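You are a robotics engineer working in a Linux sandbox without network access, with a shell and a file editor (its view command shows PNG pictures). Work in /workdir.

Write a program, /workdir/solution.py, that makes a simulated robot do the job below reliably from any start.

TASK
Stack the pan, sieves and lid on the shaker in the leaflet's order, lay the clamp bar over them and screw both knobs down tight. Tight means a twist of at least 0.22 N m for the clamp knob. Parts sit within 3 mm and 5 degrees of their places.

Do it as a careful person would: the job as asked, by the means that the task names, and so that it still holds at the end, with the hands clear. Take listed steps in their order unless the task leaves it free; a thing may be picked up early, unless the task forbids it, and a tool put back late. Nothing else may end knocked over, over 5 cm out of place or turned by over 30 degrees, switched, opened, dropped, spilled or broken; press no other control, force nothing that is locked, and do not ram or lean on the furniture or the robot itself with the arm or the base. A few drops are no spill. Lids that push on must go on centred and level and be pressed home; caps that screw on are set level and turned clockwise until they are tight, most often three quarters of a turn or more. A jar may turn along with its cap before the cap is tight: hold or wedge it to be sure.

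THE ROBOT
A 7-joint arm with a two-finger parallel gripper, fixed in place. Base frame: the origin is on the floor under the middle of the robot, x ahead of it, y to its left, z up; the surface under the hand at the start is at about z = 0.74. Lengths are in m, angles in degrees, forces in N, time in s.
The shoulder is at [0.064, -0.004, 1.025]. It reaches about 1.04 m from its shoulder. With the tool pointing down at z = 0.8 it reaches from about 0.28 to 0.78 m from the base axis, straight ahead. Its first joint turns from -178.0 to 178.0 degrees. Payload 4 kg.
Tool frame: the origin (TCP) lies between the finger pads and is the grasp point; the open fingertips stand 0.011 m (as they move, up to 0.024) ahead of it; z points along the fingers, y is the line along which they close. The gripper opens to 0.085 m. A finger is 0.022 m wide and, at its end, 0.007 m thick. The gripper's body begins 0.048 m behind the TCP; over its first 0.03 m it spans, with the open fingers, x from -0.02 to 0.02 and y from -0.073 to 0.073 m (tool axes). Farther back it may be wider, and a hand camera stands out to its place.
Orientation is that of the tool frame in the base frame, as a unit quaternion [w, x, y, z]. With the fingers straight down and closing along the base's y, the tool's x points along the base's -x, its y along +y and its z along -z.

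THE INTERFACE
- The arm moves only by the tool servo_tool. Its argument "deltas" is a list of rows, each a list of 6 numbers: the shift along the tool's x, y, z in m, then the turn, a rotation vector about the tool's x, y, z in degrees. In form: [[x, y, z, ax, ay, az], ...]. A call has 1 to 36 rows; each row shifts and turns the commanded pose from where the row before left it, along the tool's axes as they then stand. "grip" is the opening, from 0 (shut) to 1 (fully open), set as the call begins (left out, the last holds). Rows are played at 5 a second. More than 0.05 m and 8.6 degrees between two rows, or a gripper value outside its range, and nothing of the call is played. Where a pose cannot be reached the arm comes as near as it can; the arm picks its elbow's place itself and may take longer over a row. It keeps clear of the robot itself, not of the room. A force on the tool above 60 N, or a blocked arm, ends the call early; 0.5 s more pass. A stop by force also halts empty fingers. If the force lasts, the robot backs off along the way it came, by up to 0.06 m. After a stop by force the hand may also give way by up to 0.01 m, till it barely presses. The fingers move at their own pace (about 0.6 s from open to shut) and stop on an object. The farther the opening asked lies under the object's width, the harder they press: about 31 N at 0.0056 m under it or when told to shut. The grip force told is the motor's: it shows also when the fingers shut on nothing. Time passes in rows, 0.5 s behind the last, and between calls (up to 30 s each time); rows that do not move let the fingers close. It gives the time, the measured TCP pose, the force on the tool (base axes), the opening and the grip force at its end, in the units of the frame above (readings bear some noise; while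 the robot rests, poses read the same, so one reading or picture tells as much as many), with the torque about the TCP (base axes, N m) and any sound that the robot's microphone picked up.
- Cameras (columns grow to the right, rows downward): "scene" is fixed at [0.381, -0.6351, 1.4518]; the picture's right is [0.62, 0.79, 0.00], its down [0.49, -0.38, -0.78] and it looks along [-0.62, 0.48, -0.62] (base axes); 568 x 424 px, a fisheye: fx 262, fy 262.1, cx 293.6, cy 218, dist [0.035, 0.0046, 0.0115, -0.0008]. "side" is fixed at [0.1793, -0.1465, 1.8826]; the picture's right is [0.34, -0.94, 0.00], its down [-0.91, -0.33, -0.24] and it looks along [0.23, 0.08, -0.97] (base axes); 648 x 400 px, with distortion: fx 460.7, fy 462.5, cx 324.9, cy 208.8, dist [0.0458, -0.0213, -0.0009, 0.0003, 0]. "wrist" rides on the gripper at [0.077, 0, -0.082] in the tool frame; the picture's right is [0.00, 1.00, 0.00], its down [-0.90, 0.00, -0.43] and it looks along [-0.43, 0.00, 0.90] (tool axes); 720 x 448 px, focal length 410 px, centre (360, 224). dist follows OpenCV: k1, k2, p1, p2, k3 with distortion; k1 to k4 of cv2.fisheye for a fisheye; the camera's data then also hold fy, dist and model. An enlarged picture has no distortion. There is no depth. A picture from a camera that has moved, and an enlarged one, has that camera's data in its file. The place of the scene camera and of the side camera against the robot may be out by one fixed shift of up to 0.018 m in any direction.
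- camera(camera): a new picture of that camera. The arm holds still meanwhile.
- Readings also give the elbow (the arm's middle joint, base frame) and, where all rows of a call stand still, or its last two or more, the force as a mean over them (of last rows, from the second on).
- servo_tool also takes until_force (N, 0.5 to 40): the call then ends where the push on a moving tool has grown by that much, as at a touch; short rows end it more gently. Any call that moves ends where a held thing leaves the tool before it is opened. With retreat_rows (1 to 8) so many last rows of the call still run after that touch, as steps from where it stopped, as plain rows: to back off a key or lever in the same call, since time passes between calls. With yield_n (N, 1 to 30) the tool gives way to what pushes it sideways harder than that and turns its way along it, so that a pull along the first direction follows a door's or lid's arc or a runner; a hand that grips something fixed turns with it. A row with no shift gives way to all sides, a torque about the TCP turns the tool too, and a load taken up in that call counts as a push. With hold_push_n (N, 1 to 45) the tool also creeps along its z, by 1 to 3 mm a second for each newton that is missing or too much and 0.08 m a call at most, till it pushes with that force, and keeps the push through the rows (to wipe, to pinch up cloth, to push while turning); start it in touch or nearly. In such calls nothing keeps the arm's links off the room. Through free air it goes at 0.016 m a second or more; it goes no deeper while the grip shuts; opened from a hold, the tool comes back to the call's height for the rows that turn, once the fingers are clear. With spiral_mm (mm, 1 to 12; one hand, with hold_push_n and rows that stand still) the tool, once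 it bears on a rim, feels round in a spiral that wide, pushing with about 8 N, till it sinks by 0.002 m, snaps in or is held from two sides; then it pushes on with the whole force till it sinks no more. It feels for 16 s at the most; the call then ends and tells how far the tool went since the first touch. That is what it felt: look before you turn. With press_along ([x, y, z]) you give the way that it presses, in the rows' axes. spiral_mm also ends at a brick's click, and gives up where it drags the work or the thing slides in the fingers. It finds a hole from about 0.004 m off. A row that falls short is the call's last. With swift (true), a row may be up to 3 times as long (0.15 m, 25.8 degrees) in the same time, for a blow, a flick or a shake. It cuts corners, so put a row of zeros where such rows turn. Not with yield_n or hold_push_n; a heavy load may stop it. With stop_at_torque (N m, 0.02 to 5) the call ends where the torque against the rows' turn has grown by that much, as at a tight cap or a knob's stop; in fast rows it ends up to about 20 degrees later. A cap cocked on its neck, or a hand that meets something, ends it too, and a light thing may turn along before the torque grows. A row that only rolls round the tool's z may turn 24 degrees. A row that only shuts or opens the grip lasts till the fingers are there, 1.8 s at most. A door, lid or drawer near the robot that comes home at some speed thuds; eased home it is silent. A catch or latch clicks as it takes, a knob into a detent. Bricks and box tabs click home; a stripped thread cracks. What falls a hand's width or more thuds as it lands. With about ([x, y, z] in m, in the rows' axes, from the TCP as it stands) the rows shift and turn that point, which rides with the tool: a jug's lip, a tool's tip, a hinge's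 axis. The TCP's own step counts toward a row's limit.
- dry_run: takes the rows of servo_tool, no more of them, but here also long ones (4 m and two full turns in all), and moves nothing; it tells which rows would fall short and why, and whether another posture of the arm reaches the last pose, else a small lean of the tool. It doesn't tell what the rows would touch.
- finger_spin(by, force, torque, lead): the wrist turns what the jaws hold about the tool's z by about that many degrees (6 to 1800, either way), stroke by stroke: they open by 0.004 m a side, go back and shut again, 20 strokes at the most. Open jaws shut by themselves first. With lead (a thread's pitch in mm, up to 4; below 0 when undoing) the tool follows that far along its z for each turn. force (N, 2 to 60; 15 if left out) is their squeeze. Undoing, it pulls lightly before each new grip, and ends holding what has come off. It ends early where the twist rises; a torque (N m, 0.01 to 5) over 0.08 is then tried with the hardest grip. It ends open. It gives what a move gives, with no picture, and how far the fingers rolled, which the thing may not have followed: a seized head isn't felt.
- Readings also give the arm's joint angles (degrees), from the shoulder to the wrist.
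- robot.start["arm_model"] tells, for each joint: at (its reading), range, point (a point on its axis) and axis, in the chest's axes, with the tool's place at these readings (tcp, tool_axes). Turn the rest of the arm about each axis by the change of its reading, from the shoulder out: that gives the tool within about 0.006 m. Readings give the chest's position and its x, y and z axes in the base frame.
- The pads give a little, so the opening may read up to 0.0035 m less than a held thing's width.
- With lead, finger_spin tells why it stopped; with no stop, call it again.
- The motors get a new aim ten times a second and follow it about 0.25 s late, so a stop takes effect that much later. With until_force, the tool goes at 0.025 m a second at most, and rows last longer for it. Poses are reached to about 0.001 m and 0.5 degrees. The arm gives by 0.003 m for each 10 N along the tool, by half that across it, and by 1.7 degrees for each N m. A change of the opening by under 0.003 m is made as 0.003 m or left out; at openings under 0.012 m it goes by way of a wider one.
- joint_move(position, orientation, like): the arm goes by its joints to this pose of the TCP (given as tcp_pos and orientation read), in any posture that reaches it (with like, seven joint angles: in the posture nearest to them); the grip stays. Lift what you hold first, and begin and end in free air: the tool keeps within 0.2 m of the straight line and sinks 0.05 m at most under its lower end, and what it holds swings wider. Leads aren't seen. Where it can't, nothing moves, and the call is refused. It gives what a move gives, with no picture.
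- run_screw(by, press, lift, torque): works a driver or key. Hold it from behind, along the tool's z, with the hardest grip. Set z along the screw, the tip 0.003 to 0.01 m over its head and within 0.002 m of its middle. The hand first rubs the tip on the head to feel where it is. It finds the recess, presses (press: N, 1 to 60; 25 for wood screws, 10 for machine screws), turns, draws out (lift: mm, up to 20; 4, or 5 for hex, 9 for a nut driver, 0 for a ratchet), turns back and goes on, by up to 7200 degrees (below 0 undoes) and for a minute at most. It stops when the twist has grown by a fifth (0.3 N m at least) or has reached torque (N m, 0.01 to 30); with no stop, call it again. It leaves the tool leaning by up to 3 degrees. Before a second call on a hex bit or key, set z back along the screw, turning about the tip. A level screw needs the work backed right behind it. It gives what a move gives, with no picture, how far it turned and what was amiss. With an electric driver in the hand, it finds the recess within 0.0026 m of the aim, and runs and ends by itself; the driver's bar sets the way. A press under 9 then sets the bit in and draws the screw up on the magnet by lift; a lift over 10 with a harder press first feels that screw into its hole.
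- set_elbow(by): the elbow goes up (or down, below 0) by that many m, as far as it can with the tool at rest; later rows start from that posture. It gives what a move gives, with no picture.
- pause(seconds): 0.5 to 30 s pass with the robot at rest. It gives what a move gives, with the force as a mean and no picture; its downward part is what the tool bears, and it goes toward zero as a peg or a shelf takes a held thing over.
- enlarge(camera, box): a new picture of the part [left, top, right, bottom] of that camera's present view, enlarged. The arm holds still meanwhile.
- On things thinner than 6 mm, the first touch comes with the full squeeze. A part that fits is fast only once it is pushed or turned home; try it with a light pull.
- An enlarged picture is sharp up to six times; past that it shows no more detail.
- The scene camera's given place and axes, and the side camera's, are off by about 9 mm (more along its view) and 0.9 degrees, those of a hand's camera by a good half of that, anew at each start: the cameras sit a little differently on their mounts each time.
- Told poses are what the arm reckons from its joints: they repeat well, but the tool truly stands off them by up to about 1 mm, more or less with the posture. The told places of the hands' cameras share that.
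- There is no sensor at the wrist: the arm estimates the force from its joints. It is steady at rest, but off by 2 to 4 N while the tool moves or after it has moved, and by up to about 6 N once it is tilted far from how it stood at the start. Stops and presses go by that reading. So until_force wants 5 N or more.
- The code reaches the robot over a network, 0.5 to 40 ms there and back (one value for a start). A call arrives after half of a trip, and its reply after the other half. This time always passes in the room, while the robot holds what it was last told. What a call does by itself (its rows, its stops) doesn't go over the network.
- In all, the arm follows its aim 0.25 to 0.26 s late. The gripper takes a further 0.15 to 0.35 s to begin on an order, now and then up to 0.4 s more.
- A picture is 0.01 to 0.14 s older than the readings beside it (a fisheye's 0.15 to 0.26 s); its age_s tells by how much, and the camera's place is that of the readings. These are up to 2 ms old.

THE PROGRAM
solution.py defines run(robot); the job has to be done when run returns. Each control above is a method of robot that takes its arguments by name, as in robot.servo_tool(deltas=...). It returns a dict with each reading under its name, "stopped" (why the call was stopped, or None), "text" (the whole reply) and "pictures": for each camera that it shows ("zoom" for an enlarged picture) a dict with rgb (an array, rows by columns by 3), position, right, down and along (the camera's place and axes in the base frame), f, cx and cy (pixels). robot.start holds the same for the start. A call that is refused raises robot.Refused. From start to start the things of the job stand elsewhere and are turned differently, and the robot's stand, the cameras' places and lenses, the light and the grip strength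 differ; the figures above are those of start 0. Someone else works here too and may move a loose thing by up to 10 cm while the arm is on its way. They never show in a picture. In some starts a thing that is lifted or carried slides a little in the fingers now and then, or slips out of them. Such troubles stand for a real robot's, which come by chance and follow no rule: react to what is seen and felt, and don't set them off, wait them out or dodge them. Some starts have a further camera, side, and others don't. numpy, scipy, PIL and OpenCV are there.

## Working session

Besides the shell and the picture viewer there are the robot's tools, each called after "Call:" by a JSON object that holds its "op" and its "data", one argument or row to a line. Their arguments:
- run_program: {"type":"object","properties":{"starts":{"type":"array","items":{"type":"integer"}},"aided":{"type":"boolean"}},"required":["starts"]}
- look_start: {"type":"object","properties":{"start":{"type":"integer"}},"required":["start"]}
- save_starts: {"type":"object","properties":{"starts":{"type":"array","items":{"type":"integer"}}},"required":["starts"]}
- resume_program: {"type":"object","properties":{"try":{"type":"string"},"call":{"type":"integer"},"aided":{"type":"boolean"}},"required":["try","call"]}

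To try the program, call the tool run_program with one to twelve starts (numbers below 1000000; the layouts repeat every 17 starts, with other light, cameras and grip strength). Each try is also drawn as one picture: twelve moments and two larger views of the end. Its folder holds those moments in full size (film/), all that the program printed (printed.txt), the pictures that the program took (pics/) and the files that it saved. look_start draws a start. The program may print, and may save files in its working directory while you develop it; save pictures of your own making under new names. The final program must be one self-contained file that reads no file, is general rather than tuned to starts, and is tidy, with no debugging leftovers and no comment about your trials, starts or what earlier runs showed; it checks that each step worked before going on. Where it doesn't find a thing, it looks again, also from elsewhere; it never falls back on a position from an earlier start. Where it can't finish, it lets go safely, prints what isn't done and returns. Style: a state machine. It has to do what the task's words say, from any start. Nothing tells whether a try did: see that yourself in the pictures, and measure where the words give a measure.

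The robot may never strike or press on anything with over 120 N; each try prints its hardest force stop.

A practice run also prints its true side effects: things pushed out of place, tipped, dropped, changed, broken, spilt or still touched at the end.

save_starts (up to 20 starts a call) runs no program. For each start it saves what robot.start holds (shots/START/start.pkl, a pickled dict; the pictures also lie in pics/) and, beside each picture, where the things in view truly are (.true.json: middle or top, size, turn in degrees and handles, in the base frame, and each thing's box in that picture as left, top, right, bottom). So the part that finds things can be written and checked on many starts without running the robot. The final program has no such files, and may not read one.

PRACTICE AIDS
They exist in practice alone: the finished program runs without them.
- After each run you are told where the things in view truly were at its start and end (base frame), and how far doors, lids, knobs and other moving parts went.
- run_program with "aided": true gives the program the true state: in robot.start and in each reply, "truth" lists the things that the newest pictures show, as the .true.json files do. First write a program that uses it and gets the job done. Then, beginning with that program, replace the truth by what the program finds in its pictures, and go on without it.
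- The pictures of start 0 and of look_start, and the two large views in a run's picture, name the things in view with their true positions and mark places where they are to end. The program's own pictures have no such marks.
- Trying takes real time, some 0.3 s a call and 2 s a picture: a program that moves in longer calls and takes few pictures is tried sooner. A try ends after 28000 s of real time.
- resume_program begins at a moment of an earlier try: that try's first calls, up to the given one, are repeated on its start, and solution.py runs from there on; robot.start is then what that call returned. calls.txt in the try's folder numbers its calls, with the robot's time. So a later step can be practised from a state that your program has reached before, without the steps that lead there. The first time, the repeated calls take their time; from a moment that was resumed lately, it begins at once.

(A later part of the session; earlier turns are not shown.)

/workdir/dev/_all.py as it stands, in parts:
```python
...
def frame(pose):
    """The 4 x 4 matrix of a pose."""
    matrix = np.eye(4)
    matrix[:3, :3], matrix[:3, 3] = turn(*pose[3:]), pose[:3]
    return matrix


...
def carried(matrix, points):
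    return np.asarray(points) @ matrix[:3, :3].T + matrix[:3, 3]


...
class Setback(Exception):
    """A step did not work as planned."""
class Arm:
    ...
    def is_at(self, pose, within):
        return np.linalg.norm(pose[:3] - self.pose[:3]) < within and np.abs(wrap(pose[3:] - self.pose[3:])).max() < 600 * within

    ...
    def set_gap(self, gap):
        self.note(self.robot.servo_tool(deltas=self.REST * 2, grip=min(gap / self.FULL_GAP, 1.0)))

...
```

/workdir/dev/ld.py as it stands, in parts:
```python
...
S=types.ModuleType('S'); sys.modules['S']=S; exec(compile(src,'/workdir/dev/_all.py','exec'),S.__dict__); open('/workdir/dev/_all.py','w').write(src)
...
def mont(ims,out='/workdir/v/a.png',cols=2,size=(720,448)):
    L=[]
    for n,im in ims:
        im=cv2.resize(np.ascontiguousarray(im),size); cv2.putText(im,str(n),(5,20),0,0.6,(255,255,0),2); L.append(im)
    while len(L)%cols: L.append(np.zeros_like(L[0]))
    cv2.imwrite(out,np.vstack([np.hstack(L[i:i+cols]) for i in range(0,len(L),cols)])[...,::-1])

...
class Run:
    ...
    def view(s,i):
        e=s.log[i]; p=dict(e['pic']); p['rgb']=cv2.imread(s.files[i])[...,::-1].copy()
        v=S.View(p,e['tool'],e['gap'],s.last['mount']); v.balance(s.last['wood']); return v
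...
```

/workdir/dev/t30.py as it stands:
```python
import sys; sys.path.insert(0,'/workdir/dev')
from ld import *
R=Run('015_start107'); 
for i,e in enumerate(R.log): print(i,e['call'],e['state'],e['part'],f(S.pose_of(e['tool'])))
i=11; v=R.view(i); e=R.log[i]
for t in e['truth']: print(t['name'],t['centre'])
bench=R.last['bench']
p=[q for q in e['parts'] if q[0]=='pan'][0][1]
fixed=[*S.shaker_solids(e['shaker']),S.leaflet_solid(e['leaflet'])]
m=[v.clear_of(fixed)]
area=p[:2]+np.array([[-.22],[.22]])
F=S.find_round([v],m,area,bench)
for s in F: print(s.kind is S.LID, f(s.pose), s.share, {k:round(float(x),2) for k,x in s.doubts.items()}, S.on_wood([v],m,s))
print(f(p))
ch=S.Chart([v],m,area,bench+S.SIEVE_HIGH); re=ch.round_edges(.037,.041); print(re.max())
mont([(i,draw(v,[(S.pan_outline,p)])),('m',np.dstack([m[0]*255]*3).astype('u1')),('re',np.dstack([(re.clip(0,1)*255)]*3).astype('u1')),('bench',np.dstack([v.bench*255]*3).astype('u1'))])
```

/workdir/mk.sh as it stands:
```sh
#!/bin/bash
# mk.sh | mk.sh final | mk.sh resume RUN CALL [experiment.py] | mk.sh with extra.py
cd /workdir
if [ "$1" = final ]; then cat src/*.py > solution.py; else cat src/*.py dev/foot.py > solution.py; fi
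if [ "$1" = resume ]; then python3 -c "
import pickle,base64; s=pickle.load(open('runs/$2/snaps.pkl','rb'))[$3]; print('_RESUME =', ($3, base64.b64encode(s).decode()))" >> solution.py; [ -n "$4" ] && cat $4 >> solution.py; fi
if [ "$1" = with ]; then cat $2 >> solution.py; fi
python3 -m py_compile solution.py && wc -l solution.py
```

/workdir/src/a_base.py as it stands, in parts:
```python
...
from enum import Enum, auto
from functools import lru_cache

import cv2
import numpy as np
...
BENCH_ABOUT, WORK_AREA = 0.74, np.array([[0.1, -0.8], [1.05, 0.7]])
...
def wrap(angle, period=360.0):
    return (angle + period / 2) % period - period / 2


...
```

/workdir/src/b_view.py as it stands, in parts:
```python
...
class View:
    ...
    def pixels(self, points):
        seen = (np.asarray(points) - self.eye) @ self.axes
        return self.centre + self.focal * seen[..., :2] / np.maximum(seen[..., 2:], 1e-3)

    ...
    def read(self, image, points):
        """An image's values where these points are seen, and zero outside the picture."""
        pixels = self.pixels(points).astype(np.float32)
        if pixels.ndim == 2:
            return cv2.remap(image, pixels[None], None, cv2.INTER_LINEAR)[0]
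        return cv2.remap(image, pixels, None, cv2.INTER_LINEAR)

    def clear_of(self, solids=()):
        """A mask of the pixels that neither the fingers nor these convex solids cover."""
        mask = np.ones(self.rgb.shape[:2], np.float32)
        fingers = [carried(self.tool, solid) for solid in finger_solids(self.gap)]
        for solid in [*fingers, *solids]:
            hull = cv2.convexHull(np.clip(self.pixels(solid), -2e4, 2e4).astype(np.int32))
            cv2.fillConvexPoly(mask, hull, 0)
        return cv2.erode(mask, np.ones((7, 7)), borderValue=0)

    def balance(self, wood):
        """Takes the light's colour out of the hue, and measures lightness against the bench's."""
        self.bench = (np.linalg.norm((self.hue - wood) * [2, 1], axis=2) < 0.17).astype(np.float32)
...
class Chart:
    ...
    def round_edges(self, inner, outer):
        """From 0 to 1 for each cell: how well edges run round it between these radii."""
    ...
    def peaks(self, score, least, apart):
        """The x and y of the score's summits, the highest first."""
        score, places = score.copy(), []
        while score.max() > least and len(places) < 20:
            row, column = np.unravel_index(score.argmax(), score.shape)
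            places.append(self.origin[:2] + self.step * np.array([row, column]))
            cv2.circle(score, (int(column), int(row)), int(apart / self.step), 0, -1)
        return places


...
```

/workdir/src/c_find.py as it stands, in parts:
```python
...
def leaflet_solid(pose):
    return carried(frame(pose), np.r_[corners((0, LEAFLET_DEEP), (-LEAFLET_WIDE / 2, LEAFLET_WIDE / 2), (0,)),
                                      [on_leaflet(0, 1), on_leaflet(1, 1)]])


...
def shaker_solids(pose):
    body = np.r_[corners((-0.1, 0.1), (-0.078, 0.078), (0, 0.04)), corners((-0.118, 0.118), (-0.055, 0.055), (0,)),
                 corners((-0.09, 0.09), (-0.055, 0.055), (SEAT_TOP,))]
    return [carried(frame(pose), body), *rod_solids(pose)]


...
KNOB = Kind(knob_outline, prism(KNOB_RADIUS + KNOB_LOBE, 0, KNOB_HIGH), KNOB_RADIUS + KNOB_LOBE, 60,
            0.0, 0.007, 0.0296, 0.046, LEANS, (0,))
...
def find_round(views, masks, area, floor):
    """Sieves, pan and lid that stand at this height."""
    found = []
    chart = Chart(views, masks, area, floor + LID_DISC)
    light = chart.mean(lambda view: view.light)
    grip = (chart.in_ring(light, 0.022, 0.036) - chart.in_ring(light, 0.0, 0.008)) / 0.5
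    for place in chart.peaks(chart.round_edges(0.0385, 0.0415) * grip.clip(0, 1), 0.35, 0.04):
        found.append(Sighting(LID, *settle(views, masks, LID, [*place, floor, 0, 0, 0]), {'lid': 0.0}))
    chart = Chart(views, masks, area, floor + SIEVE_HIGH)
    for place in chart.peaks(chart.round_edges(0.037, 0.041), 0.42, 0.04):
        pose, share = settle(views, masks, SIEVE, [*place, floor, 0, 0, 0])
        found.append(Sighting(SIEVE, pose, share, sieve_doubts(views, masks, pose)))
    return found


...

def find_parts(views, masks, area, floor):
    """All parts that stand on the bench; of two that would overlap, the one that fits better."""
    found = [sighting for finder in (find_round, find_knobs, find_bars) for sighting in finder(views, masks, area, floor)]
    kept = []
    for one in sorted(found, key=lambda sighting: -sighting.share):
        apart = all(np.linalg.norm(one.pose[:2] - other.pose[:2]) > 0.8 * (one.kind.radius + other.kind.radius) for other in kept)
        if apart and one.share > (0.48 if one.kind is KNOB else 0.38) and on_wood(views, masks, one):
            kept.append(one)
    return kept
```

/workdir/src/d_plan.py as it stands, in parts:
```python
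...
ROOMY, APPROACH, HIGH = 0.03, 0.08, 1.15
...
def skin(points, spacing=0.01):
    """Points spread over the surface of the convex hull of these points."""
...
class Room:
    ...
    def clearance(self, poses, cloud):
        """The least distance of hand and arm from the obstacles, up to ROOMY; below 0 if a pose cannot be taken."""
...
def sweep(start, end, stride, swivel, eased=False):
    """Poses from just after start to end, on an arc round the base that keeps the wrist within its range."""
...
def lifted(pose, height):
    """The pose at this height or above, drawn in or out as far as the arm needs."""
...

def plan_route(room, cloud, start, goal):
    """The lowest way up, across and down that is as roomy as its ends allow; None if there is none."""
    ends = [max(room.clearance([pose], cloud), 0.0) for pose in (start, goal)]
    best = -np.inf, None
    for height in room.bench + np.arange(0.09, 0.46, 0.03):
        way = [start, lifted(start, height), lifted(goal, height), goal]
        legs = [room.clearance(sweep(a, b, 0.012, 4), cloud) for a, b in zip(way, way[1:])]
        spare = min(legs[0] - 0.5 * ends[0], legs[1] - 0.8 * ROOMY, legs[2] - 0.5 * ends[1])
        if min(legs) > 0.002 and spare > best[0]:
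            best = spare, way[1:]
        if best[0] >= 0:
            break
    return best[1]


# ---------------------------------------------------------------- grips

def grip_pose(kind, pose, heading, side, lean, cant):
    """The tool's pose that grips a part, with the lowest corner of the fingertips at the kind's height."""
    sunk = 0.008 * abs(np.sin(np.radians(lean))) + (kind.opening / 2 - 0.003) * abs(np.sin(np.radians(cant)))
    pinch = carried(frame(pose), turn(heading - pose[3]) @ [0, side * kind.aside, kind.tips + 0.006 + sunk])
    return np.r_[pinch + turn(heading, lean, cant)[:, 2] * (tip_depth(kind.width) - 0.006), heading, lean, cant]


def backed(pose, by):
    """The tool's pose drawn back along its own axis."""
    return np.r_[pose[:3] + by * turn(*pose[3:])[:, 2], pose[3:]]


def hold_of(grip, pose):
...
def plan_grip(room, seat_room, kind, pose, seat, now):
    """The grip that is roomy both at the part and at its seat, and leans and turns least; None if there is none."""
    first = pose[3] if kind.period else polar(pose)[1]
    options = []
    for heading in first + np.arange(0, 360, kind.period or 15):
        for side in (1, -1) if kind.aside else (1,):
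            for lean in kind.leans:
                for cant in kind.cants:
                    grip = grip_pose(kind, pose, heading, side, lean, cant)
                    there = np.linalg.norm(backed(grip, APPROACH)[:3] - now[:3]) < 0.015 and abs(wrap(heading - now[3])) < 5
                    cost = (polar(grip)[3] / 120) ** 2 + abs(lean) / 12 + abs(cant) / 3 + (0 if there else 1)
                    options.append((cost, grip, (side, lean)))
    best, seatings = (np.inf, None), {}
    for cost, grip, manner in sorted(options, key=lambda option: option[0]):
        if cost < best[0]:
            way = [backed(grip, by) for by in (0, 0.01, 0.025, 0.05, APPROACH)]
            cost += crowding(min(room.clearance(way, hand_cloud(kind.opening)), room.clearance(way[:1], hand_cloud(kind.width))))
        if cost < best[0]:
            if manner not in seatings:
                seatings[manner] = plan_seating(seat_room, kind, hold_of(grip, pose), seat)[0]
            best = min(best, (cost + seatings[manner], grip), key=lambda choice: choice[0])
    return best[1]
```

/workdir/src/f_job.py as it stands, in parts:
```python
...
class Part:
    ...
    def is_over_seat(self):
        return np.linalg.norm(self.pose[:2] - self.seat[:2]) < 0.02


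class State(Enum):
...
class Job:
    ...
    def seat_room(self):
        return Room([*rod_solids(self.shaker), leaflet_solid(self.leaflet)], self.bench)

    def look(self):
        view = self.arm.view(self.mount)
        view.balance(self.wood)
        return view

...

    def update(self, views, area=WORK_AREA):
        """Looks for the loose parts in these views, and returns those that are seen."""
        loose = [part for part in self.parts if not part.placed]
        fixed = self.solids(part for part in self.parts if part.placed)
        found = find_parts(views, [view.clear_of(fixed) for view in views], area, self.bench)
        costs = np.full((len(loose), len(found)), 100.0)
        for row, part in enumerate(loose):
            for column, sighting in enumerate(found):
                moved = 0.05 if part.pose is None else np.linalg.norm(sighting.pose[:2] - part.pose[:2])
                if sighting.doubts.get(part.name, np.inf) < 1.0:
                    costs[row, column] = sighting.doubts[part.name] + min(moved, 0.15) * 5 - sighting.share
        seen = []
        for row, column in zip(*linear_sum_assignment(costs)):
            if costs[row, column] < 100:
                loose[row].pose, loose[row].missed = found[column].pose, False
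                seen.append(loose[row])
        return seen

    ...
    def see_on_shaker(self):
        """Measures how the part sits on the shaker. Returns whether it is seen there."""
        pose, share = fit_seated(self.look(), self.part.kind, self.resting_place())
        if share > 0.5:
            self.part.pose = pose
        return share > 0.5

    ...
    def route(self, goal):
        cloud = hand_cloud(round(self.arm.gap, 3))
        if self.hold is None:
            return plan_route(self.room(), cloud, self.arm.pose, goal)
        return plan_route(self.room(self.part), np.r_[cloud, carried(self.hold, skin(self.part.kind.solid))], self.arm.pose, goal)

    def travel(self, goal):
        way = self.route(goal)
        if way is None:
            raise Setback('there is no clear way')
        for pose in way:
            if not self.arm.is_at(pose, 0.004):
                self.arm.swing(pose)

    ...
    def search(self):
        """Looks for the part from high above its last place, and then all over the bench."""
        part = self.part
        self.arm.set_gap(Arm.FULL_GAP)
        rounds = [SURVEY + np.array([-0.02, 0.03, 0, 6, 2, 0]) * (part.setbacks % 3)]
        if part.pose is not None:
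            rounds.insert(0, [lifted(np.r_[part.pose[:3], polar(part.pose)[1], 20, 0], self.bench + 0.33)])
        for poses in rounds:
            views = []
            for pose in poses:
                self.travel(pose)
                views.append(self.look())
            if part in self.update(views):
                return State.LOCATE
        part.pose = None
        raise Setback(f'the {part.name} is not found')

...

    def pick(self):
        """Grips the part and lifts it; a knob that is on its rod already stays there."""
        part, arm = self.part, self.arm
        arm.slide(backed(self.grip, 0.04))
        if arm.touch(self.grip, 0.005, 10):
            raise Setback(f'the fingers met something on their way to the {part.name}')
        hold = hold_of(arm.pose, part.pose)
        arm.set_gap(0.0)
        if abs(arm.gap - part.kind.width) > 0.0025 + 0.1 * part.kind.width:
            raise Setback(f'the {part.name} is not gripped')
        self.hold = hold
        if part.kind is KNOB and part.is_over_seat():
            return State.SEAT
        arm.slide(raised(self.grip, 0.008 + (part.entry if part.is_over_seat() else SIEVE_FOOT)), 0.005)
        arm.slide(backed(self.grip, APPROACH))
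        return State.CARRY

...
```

View /workdir/v/a.png

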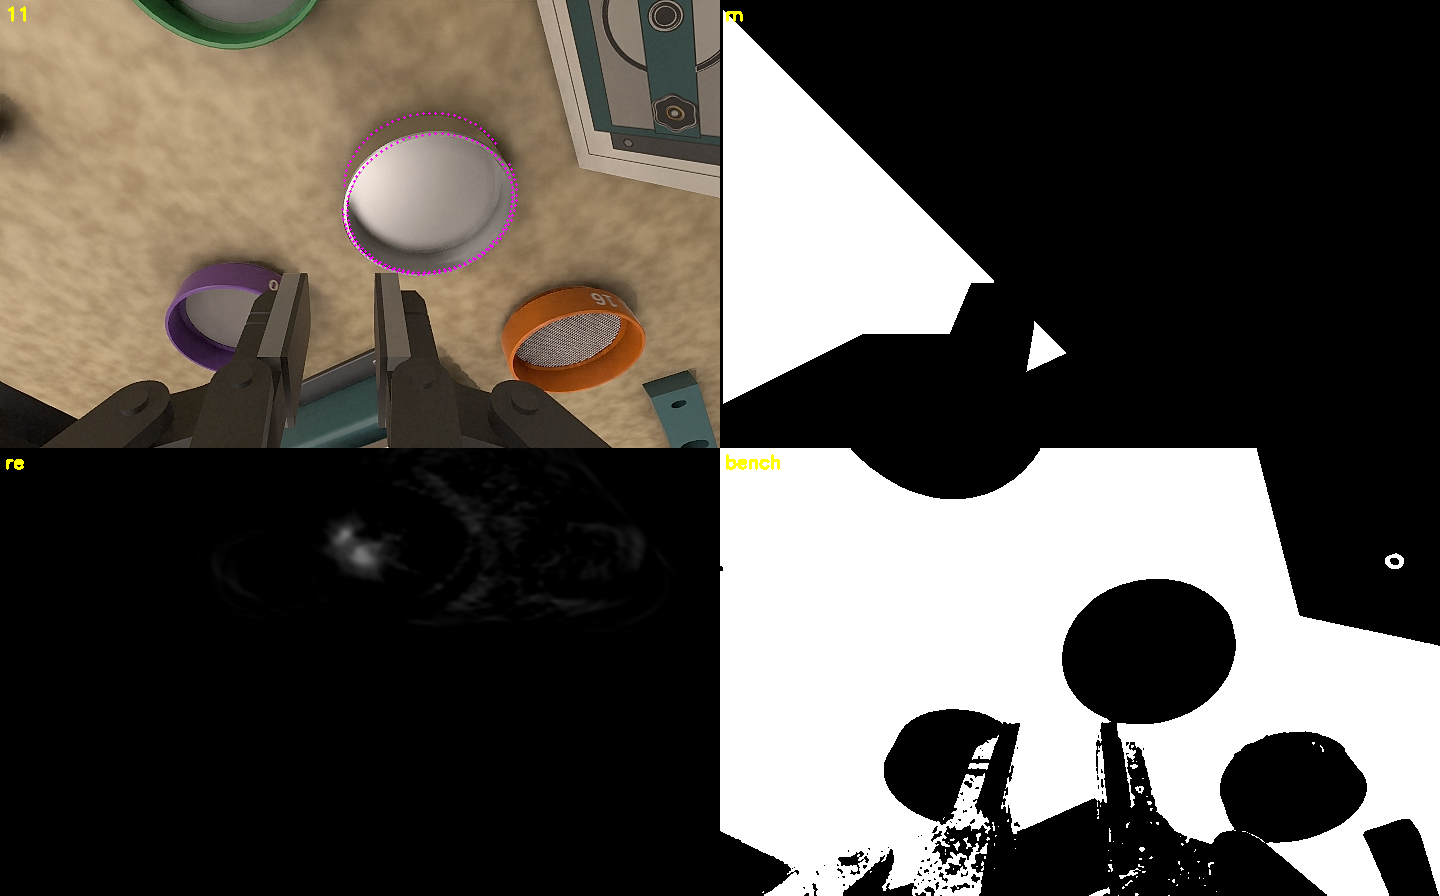

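```bash
cd /workdir && python3 - <<'E'
import re
p='src/b_view.py'; s=open(p).read()
old=s[s.index("        for solid in [*fingers, *solids]:"):s.index("        return cv2.erode(mask")]
new='''        for solid in [*fingers, *solids]:
            depth = (solid - self.eye) @ self.axes[:, 2] - 0.02
            front, behind = np.flatnonzero(depth > 0), np.flatnonzero(depth <= 0)
            cuts = [solid[i] + (solid[j] - solid[i]) * depth[i] / (depth[i] - depth[j]) for i in front for j in behind]
            if len(front):
                cv2.fillConvexPoly(mask, cv2.convexHull(self.pixels([*solid[front], *cuts]).astype(np.int32)), 0)
'''
open(p,'w').write(s.replace(old,new))
E
python3 dev/t30.py | tail -8; grep -n "found\|!!\|LOCATE knob" runs/015_start101/out.txt | tail -40
```

```text
clamp knob [0.433, -0.203, 0.75]
clamp knob [0.579, 0.261, 0.75]
leaflet [0.916, 0.273, 0.873]
False [746.1 -35.2 739.8   0.   -0.    0. ] 0.8648801067230593 {'purple sieve': 6.41, 'blue sieve': 7.02, 'green sieve': 5.57, 'yellow sieve': 2.13, 'orange sieve': 1.32, 'red sieve': 4.23, 'white sieve': 5.57, 'pan': 5.57} True
False [725.5 109.5 739.7   0.   -0.    0. ] 0.6979475238255298 {'purple sieve': 1.54, 'blue sieve': 1.34, 'green sieve': 1.79, 'yellow sieve': 3.13, 'orange sieve': 2.51, 'red sieve': 2.63, 'white sieve': 1.32, 'pan': 0.12} True
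False [608.4 109.8 739.6   0.   -0.    0. ] 0.369878111774147 {'purple sieve': 1.63, 'blue sieve': 1.9, 'green sieve': 2.0, 'yellow sieve': 2.74, 'orange sieve': 1.91, 'red sieve': 2.08, 'white sieve': 0.51, 'pan': 0.86} True
[726.3 110.1 739.5   0.   -0.    0. ]
0.8471985775625819
325:  !! the white sieve does not sink into its seat
354:  found lid[ 440.6 -270.6    0. ]s0.87d0.00 knob[ 321.5 -189.5   39.5]s0.78d0.00
360:  !! stopped in row 5: the held thing left the tool; the commanded pose is now the measured one
370:  found lid[ 440.1 -271.3    0. ]s0.87d0.00 knob[ 302.3 -124.2   48.1]s0.83d0.00 knob[ 321.5 -189.5   38.4]s0.83d0.00 bar[697.9 -60.1  66.5]s0.79d0.00
375:  found lid[ 440.1 -271.5    0. ]s0.89d0.00 knob[ 321.5 -189.7   38.7]s0.76d0.00
407:  found bar[698.1 -60.6  66.5]s0.87d0.00
434:LOCATE knob
439:  found knob[ 321.4 -190.    37.5]s0.79d0.00 knob[ 302.3 -124.6   49.5]s0.73d0.00
473:LOCATE knob
478:  found knob[ 302.1 -124.6   -2.6]s0.72d0.00
481:  found knob[ 302.1 -124.3  -10.2]s0.73d0.00
484:  found knob[ 302.1 -124.4   41.2]s0.74d0.00
490:  found knob[ 302.3 -124.5   48.1]s0.76d0.00
491:  !! the knob does not stay in its place
494:LOCATE knob
501:  found knob[ 301.9 -124.2   -2.5]s0.73d0.00
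504:  found knob[ 302.1 -124.6   -3.6]s0.70d0.00
507:  found knob[ 302.  -124.5   41.3]s0.72d0.00
513:  found knob[ 302.3 -124.4   48.1]s0.77d0.00
514:  !! the knob does not stay in its place
517:LOCATE knob
524:  found knob[ 302.1 -124.7   41. ]s0.73d0.00
530:  found knob[ 302.1 -124.4  -10. ]s0.76d0.00
536:  found knob[ 302.1 -124.5   -3. ]s0.72d0.00
539:  found knob[ 302.4 -124.6   48.8]s0.73d0.00
540:  !! the knob does not stay in its place
543:LOCATE knob
547:  found knob[ 301.8 -124.6   40.6]s0.73d0.00
553:  found knob[ 302.2 -124.5   48.6]s0.77d0.00
559:  found knob[ 302.1 -124.6   -2.9]s0.72d0.00
562:  found knob[ 302.1 -124.5   48.7]s0.74d0.00
563:  !! the knob does not stay in its place
566:LOCATE knob
570:  found knob[ 301.9 -124.6   41.1]s0.73d0.00
576:  found knob[ 302.2 -124.5   47.6]s0.74d0.00
582:  found knob[ 302.2 -124.6   -2.6]s0.72d0.00
585:  found knob[ 302.2 -124.5   48.8]s0.73d0.00
586:  !! the knob does not stay in its place
589:LOCATE knob
593:  found knob[ 302.1 -124.7   -3.3]s0.72d0.00
```

View /workdir/v/a.png

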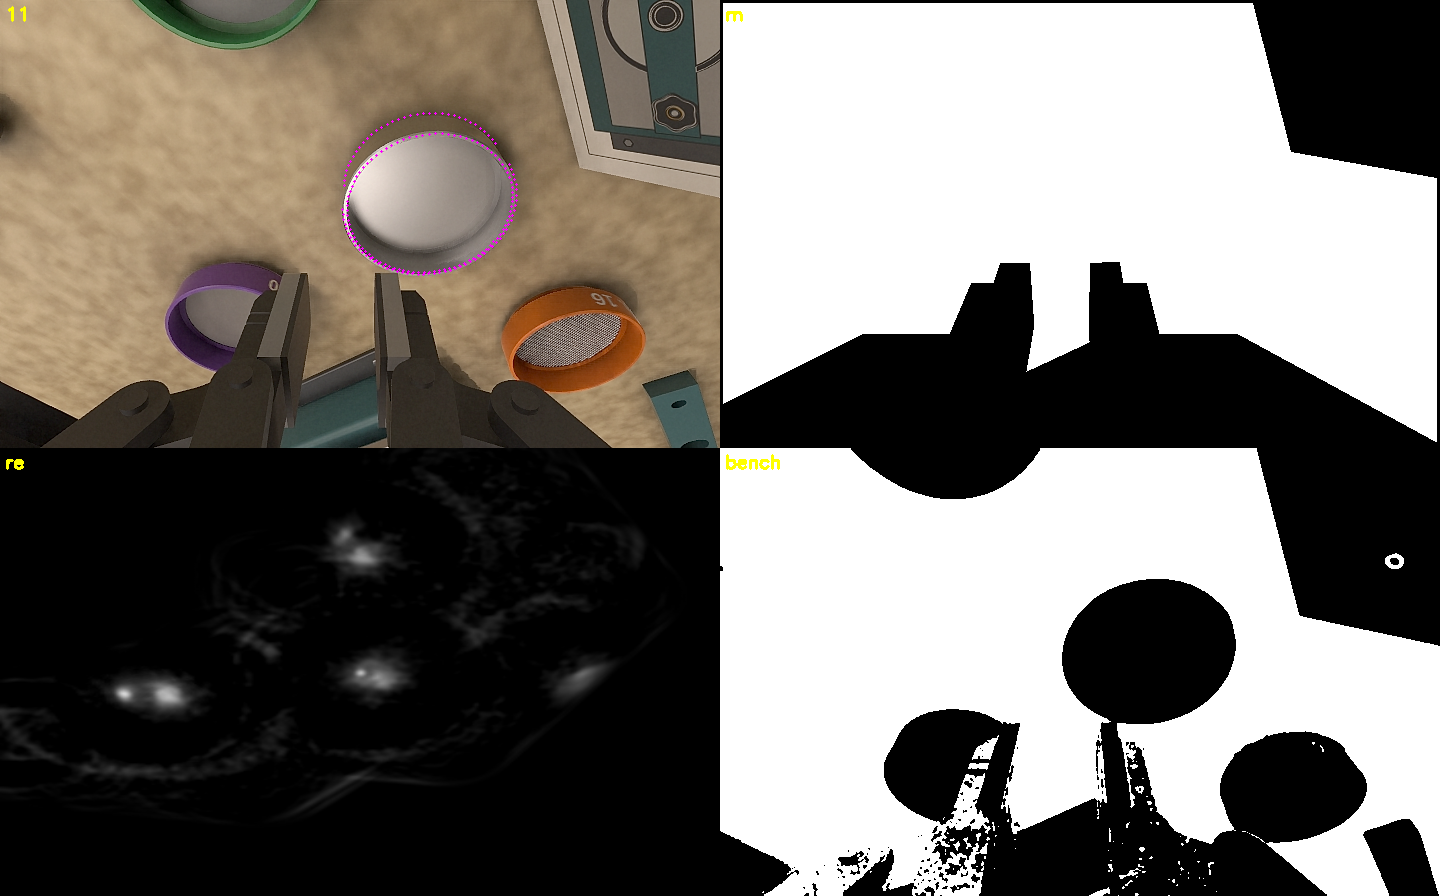

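```bash
cd /workdir && python3 - <<'E'
p='src/c_find.py'; s=open(p).read()
s=s.replace("chart.peaks(chart.round_edges(0.037, 0.041), 0.42, 0.04)","chart.peaks(chart.round_edges(0.037, 0.041), 0.4, 0.012)")
open(p,'w').write(s)
p='src/b_view.py'; s=open(p).read()
s=s.replace("len(places) < 20","len(places) < 40")
open(p,'w').write(s)
E
cat > dev/t31.py <<'E'
# finder on all hover/search pictures vs truth
import sys; sys.path.insert(0,'/workdir/dev')
from ld import *
from multiprocessing import Pool
KIND=lambda n: S.KNOB if n=='knob' else S.BAR if n=='bar' else S.LID if n=='lid' else S.SIEVE
NAME={'catch pan':'pan','sieve lid':'lid','clamp bar':'bar','clamp knob':'knob'}
def one(d):
    R=Run(d.split('/')[-1]); out=[]; last=None
    for i,e in enumerate(R.log):
        if e['state'] not in('LOCATE',) or not e['truth']: continue
        if last is not None and np.abs(e['tool']-last).max()<0.02: continue
        last=e['tool']
        v=R.view(i); bench=R.last['bench']
        fixed=[*S.shaker_solids(e['shaker']),S.leaflet_solid(e['leaflet'])]+[S.carried(S.frame(p),KIND(n).solid) for n,p,s,pl in e['parts'] if pl]
        p=next(q[1] for q in e['parts'] if not q[3])
        if p is None: continue
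        F=S.find_parts([v],[v.clear_of(fixed)],p[:2]+np.array([[-.22],[.22]]),bench)
        T=[(NAME.get(t['name'],t['name']),np.array(t['centre']),t) for t in e['truth']]
        hit=False
        for s in F:
            n,c,t=min(T,key=lambda t:np.linalg.norm(t[1][:2]-s.pose[:2])); err=np.linalg.norm(c[:2]-s.pose[:2])*1000
            best=min(s.doubts,key=s.doubts.get,default='?'); tgt=np.linalg.norm(s.pose[:2]-p[:2])<0.012; hit|=tgt
            obl=np.degrees(np.arctan2(np.linalg.norm(s.pose[:2]-v.eye[:2]),v.eye[2]-bench))
            out.append((d[-12:],i,n,best,round(float(s.doubts.get(n,9)),2),round(float(s.doubts.get(best,9)),2),round(err,1),round(s.share,2),round(obl),bool(tgt)))
        if not hit and min(np.linalg.norm(t[1][:2]-p[:2]) for t in T)<0.01: out.append((d[-12:],i,e['part'],'MISS',0,0,0,0,0,True))
    return out
if __name__=='__main__':
    O=sum(Pool(8).map(one,sum((sorted(glob.glob(f'/workdir/runs/{a}')) for a in sys.argv[1:]),[])),[])
    print(len(O))
    for o in O:
        if o[3]=='MISS' or o[6]>3 or (o[2]!=o[3] and o[5]<1) or (o[9] and o[4]>0.7): print(o)
    for k in ('pan','sieve','lid','bar','knob'):
        for tg in (True,False):
            A=np.array([o[6:8] for o in O if k in o[2] and o[6]<=3 and o[9]==tg and o[3]!='MISS'])
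            if len(A): print(k,tg,len(A),'err',np.percentile(A[:,0],[50,95]),'share',np.percentile(A[:,1],[0,5,50]))
E
nproc; time python3 dev/t31.py '014_*' '015_*'
```

```text
2
276
('014_start100', 15, 'white sieve', 'pan', 1.61, 0.99, np.float64(19.1), np.float64(0.46), 44, False)
('014_start100', 23, 'white sieve', 'knob', 9.0, 0.0, np.float64(19.7), np.float64(0.67), 50, False)
('014_start101', 11, 'orange sieve', 'lid', 9.0, 0.0, np.float64(28.1), np.float64(0.79), 61, False)
('014_start101', 11, 'orange sieve', 'knob', 9.0, 0.0, np.float64(36.7), np.float64(0.54), 55, False)
('014_start103', 27, 'lid', '?', 9.0, 9.0, np.float64(16.1), np.float64(0.48), 43, False)
('014_start105', 21, 'lid', '?', 9.0, 9.0, np.float64(18.1), np.float64(0.42), 42, False)
('014_start106', 18, 'white sieve', '?', 9.0, 9.0, np.float64(19.5), np.float64(0.45), 45, False)
('014_start106', 42, 'lid', '?', 9.0, 9.0, np.float64(19.3), np.float64(0.45), 48, False)
('015_start101', 11, 'purple sieve', 'white sieve', 2.13, 0.83, np.float64(41.6), np.float64(0.41), 57, False)
('015_start102', 14, 'pan', 'pan', 0.17, 0.17, np.float64(5.2), np.float64(0.47), 29, True)
('015_start104', 15, 'white sieve', '?', 9.0, 9.0, np.float64(24.1), np.float64(0.46), 48, False)
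('015_start104', 23, 'orange sieve', 'knob', 9.0, 0.0, np.float64(31.2), np.float64(0.61), 40, False)
('015_start105', 19, 'lid', '?', 9.0, 9.0, np.float64(16.7), np.float64(0.43), 43, False)
pan True 15 err [0.5 0.7] share [0.65  0.657 0.68 ]
sieve True 90 err [0.6 1.2] share [0.68   0.7045 0.795 ]
sieve False 53 err [0.7  1.64] share [0.62  0.636 0.79 ]
lid True 11 err [0.6 1.3] share [0.83 0.85 0.9 ]
lid False 9 err [1.4  1.96] share [0.71  0.714 0.79 ]
bar True 11 err [0.7 1.7] share [0.79 0.8  0.83]
knob True 44 err [0.5   0.885] share [0.67   0.7015 0.74  ]
knob False 30 err [0.55  1.155] share [0.66   0.6945 0.81  ]
real	1m57.850s
user	3m50.140s
sys	0m2.084s
```

```bash
cd /workdir && grep -h -m1 "found" runs/01[45]_*/out.txt | grep -o "s0\.[0-9]*" | sort | uniq -c | head -8; grep -h "slip\|left the" runs/01[45]_*/printed.txt; cat dev/t17.py | head -40
```

```text
      1 s0.35
      1 s0.37
      1 s0.39
      1 s0.42
      1 s0.48
      1 s0.50
      1 s0.53
      3 s0.54
#58 CARRY purple sieve -> RECOVER stopped in row 8: the held thing left the tool; the commanded pose is 
#160 CARRY red sieve - slip z233
#228 PICK lid - slip z54
#35 CARRY pan - slip z244
#30 PICK pan - slip z52
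#64 PICK purple sieve - slip z51
#120 CARRY green sieve - slip z293
from ld import *
R=pickle.load(open('R.pkl','rb'))
NM={'catch pan':'pan','sieve lid':'lid','clamp bar':'bar','clamp knob':'knob'}
single=len(sys.argv)>1
for d in SURV:
    V,z,T=calibrated(d); sh,lf=R[d]
    print(d.split('/')[3],S.read_order(V['v1'],lf))
    for vs in ([[V[f'v{i}']] for i in (0,2,4,6)] if single else [[V[f'v{i}'] for i in range(6)]]):
        t=time.time()
        ms=[v.clear_of(S.shaker_solids(sh)+[S.leaflet_solid(lf)]) for v in vs]
        F=S.find_parts(vs,ms,S.WORK_AREA,z); out=[]
        for f in F:
            tt=min(T,key=lambda t:np.linalg.norm(t['centre'][:2]-f.pose[:2])); e=np.linalg.norm(tt['centre'][:2]-f.pose[:2])*1000
            ds=sorted(f.doubts.items(),key=lambda a:a[1])+[('',9)]*2; nm=NM.get(tt['name'],tt['name'])
            ye=abs(S.wrap(f.pose[3]-tt['yaw'],f.kind.period)) if f.kind.period else 0
            if e>3 or ds[0][0]!=nm or ds[0][1]>0.6 or ds[1][1]-ds[0][1]<0.4 or f.share<0.55 or ye>5: out.append(f"[{nm}:{ds[0][0]} e{e:.1f} y{ye:.0f} s{f.share:.2f} d{ds[0][1]:.2f}/{ds[1][1]:.2f}]")
        print('   ',len(F),round(time.time()-t,1),*out)
```

```bash
cd /workdir && for d in runs/01[45]_*; do grep -m1 "found" $d/out.txt | grep -o "[a-z ]*\[[^]]*\]s0\.[345][0-9]d[0-9.]*" | tr '\n' ' '; echo; done
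python3 - <<'E'
p='/workdir/src/c_find.py'; s=open(p).read()
s=s.replace("one.share > (0.48 if one.kind is KNOB else 0.38) and","one.share > 0.5 and")
open(p,'w').write(s)
p='/workdir/src/d_plan.py'; s=open(p).read()
old=s[s.index("def plan_route"):s.index("# ---------------------------------------------------------------- grips")]
new='''def plan_route(room, cloud, start, goal):
    """The lowest way up, across and down that is as roomy as its ends allow; None if there is none."""
    ends = [max(room.clearance([pose], cloud), 0.0) for pose in (start, goal)]
    best = -np.inf, None
    for height in room.bench + np.arange(0.09, 0.46, 0.03):
        way = [start, lifted(start, height), lifted(goal, height), goal]
        legs = [room.clearance(sweep(a, b, 0.012, 4), cloud) for a, b in zip(way, way[1:])]
        spare = min(legs[0] - 0.5 * ends[0], legs[1] - 0.8 * ROOMY, legs[2] - 0.5 * ends[1])
        if min(legs) > 0.002 and spare > best[0]:
            best = spare, way[1:]
        if best[0] >= 0:
            break
    return best[1]


def plan_low_route(room, cloud, start, goal):
    """A way for a load, which stays at its height for as long as it can and climbs only near the goal."""
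    level = sweep(start, np.r_[goal[:2], start[2], goal[3:]], 0.012, 4)
    free = list(takewhile(lambda pose: room.clearance([pose], cloud) >= 0.8 * ROOMY, level))
    for via in free[:3:-2] if goal[2] > start[2] else ():
        if room.clearance(sweep(via, lifted(via, goal[2]), 0.02, 4), cloud) >= 0.8 * ROOMY:
            way = plan_route(room, cloud, via, goal)
            if way is not None:
                return [via, *way]
            break
    return plan_route(room, cloud, start, goal)


'''
s=s.replace(old,new)
s=s.replace("< 0.015 and abs(wrap(heading - now[3])) < 5","< 0.02 and abs(wrap(heading - now[3])) < 15")
open(p,'w').write(s)
p='/workdir/src/a_base.py'; s=open(p).read()
s=s.replace("from functools import lru_cache\n","from functools import lru_cache\nfrom itertools import takewhile\n")
open(p,'w').write(s)
p='/workdir/src/f_job.py'; s=open(p).read()
s=s.replace('''    def update(self, views, area=WORK_AREA):
        """Looks for the loose parts in these views, and returns those that are seen."""''','''    def update(self, views, area=WORK_AREA, within=np.inf):
        """Looks for the loose parts, at most so far from their last places, and returns those that are seen."""''')
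s=s.replace("if sighting.doubts.get(part.name, np.inf) < 1.0:","if sighting.doubts.get(part.name, np.inf) < 1.0 and moved < within:")
s=s.replace('''        return plan_route(self.room(self.part), np.r_[cloud, carried(self.hold, skin(self.part.kind.solid))], self.arm.pose, goal)''','''        load = carried(self.hold, skin(self.part.kind.solid))
        return plan_low_route(self.room(self.part), np.r_[cloud, load], self.arm.pose, goal)''')
old=s[s.index("        part = self.part\n        self.arm.set_gap(part.kind.opening)\n        for looks"):s.index("    def pick(self)")]
new='''        part, steady = self.part, False
        self.arm.set_gap(part.kind.opening)
        for _ in range(4):
            on_shaker, before = part.is_over_seat(), part.pose
            room = self.seat_room() if on_shaker else self.room(part)
            self.grip = plan_grip(room, self.seat_room(), part.kind, part.pose, part.seat, self.arm.pose)
            part.missed = self.grip is None
            if part.missed:
                raise Setback(f'there is no way to grip the {part.name}')
            hover = backed(self.grip, APPROACH)
            if not (steady and self.arm.is_at(hover, 0.025)):
                self.travel(hover)
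            if steady:
                return State.PICK
            if on_shaker:
                part.missed = not self.see_on_shaker()
            else:
                part.missed = part not in self.update([self.look()], before[:2] + np.array([[-0.22], [0.22]]), 0.13)
            if part.missed:
                raise Setback(f'the {part.name} is no longer there')
            steady = np.linalg.norm(part.pose[:2] - before[:2]) < 0.015
        raise Setback(f'the {part.name} does not stay in its place')

'''
s=s.replace(old,new)
open(p,'w').write(s)
E
./mk.sh
```

```text
 pan[605.5 136.7   0. ]s0.59d0.06  knob[954.1 671.9  -0.5]s0.42d0.00  knob[747.4 681.3  42.2]s0.39d0.00 
 pan[590.7 150.2   0. ]s0.58d0.06  knob[ 253.2 -727.5   31.9]s0.35d0.00 

 pan[488.6 205.    0. ]s0.57d0.17 
 pan[436.7  82.5   0. ]s0.54d0.22 
 red sieve[ 562.2 -265.     0. ]s0.58d0.05  purple sieve[384.2 314.8   0. ]s0.53d0.19  pan[585.9  73.1   0. ]s0.48d0.09  knob[951.4 572.3  -0.2]s0.37d0.00 
 pan[590.6 150.2   0. ]s0.58d0.05 

 orange sieve[359.4 131.4   0. ]s0.59d0.33  pan[488.7 205.1   0. ]s0.56d0.17 
 pan[540.9 102.5   0. ]s0.59d0.03 
 pan[436.7  82.8   0. ]s0.54d0.21 

 pan[670.8  69.3   0. ]s0.56d0.03 
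 orange sieve[501.5 314.4   0. ]s0.59d0.16  yellow sieve[ 319.3 -380.6    0. ]s0.58d0.08  green sieve[592.8  66.1   0. ]s0.57d0.04  purple sieve[475.4 144.8   0. ]s0.54d0.07  pan[550.6 -72.2   0. ]s0.50d0.13 
1461 solution.py
```

```bash
cd /workdir && python3 - <<'E'
p='/workdir/src/c_find.py'; s=open(p).read()
s=s.replace("def find_parts(views, masks, area, floor):","def find_parts(views, masks, area, floor, least):")
s=s.replace('''    """All parts that stand on the bench; of two that would overlap, the one that fits better."""''','''    """The parts that stand upright and fit with at least this share; of two that would overlap, the better."""''')
s=s.replace("one.share > 0.5 and","one.share > least + 0.05 * (one.kind is KNOB) and")
open(p,'w').write(s)
p='/workdir/src/f_job.py'; s=open(p).read()
s=s.replace("area, self.bench)\n        costs","area, self.bench, 0.45 if len(views) > 1 else 0.57)\n        costs")
open(p,'w').write(s)
E
sed -i 's/np.array(\[\[-.22\],\[.22\]\]),bench)/np.array([[-.22],[.22]]),bench,0.57)/' dev/t31.py; ./mk.sh; cat > dev/t32.py <<'E'
import sys; sys.path.insert(0,'/workdir/dev')
from ld import *
R=Run('015_start102')
for i in (13,14): print(R.log[i]['state'],[t for t in R.log[i]['truth'] if t['name']=='catch pan'])
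e=R.log[14]; v=R.view(14); c=[t for t in e['truth'] if t['name']=='catch pan'][0]['centre']
x,y=v.pixels(np.array(c)).astype(int); v2=R.view(13); x2,y2=v2.pixels(np.array(c)).astype(int)
mont([(14,v.rgb[max(y-130,0):y+130,max(x-130,0):x+130]),(13,v2.rgb[max(y2-70,0):y2+70,max(x2-70,0):x2+70])],size=(520,520))
E
python3 dev/t32.py
```

```text
1461 solution.py
SEARCH [{'name': 'catch pan', 'centre': [0.44, 0.334, 0.752], 'size': [0.081, 0.081, 0.025], 'yaw': 99.0, 'tilt': 180, 'foot_top_z': [0.74, 0.765]}]
LOCATE [{'name': 'catch pan', 'centre': [0.44, 0.334, 0.752], 'size': [0.081, 0.081, 0.025], 'yaw': 99.0, 'tilt': 180, 'foot_top_z': [0.74, 0.765]}]
```

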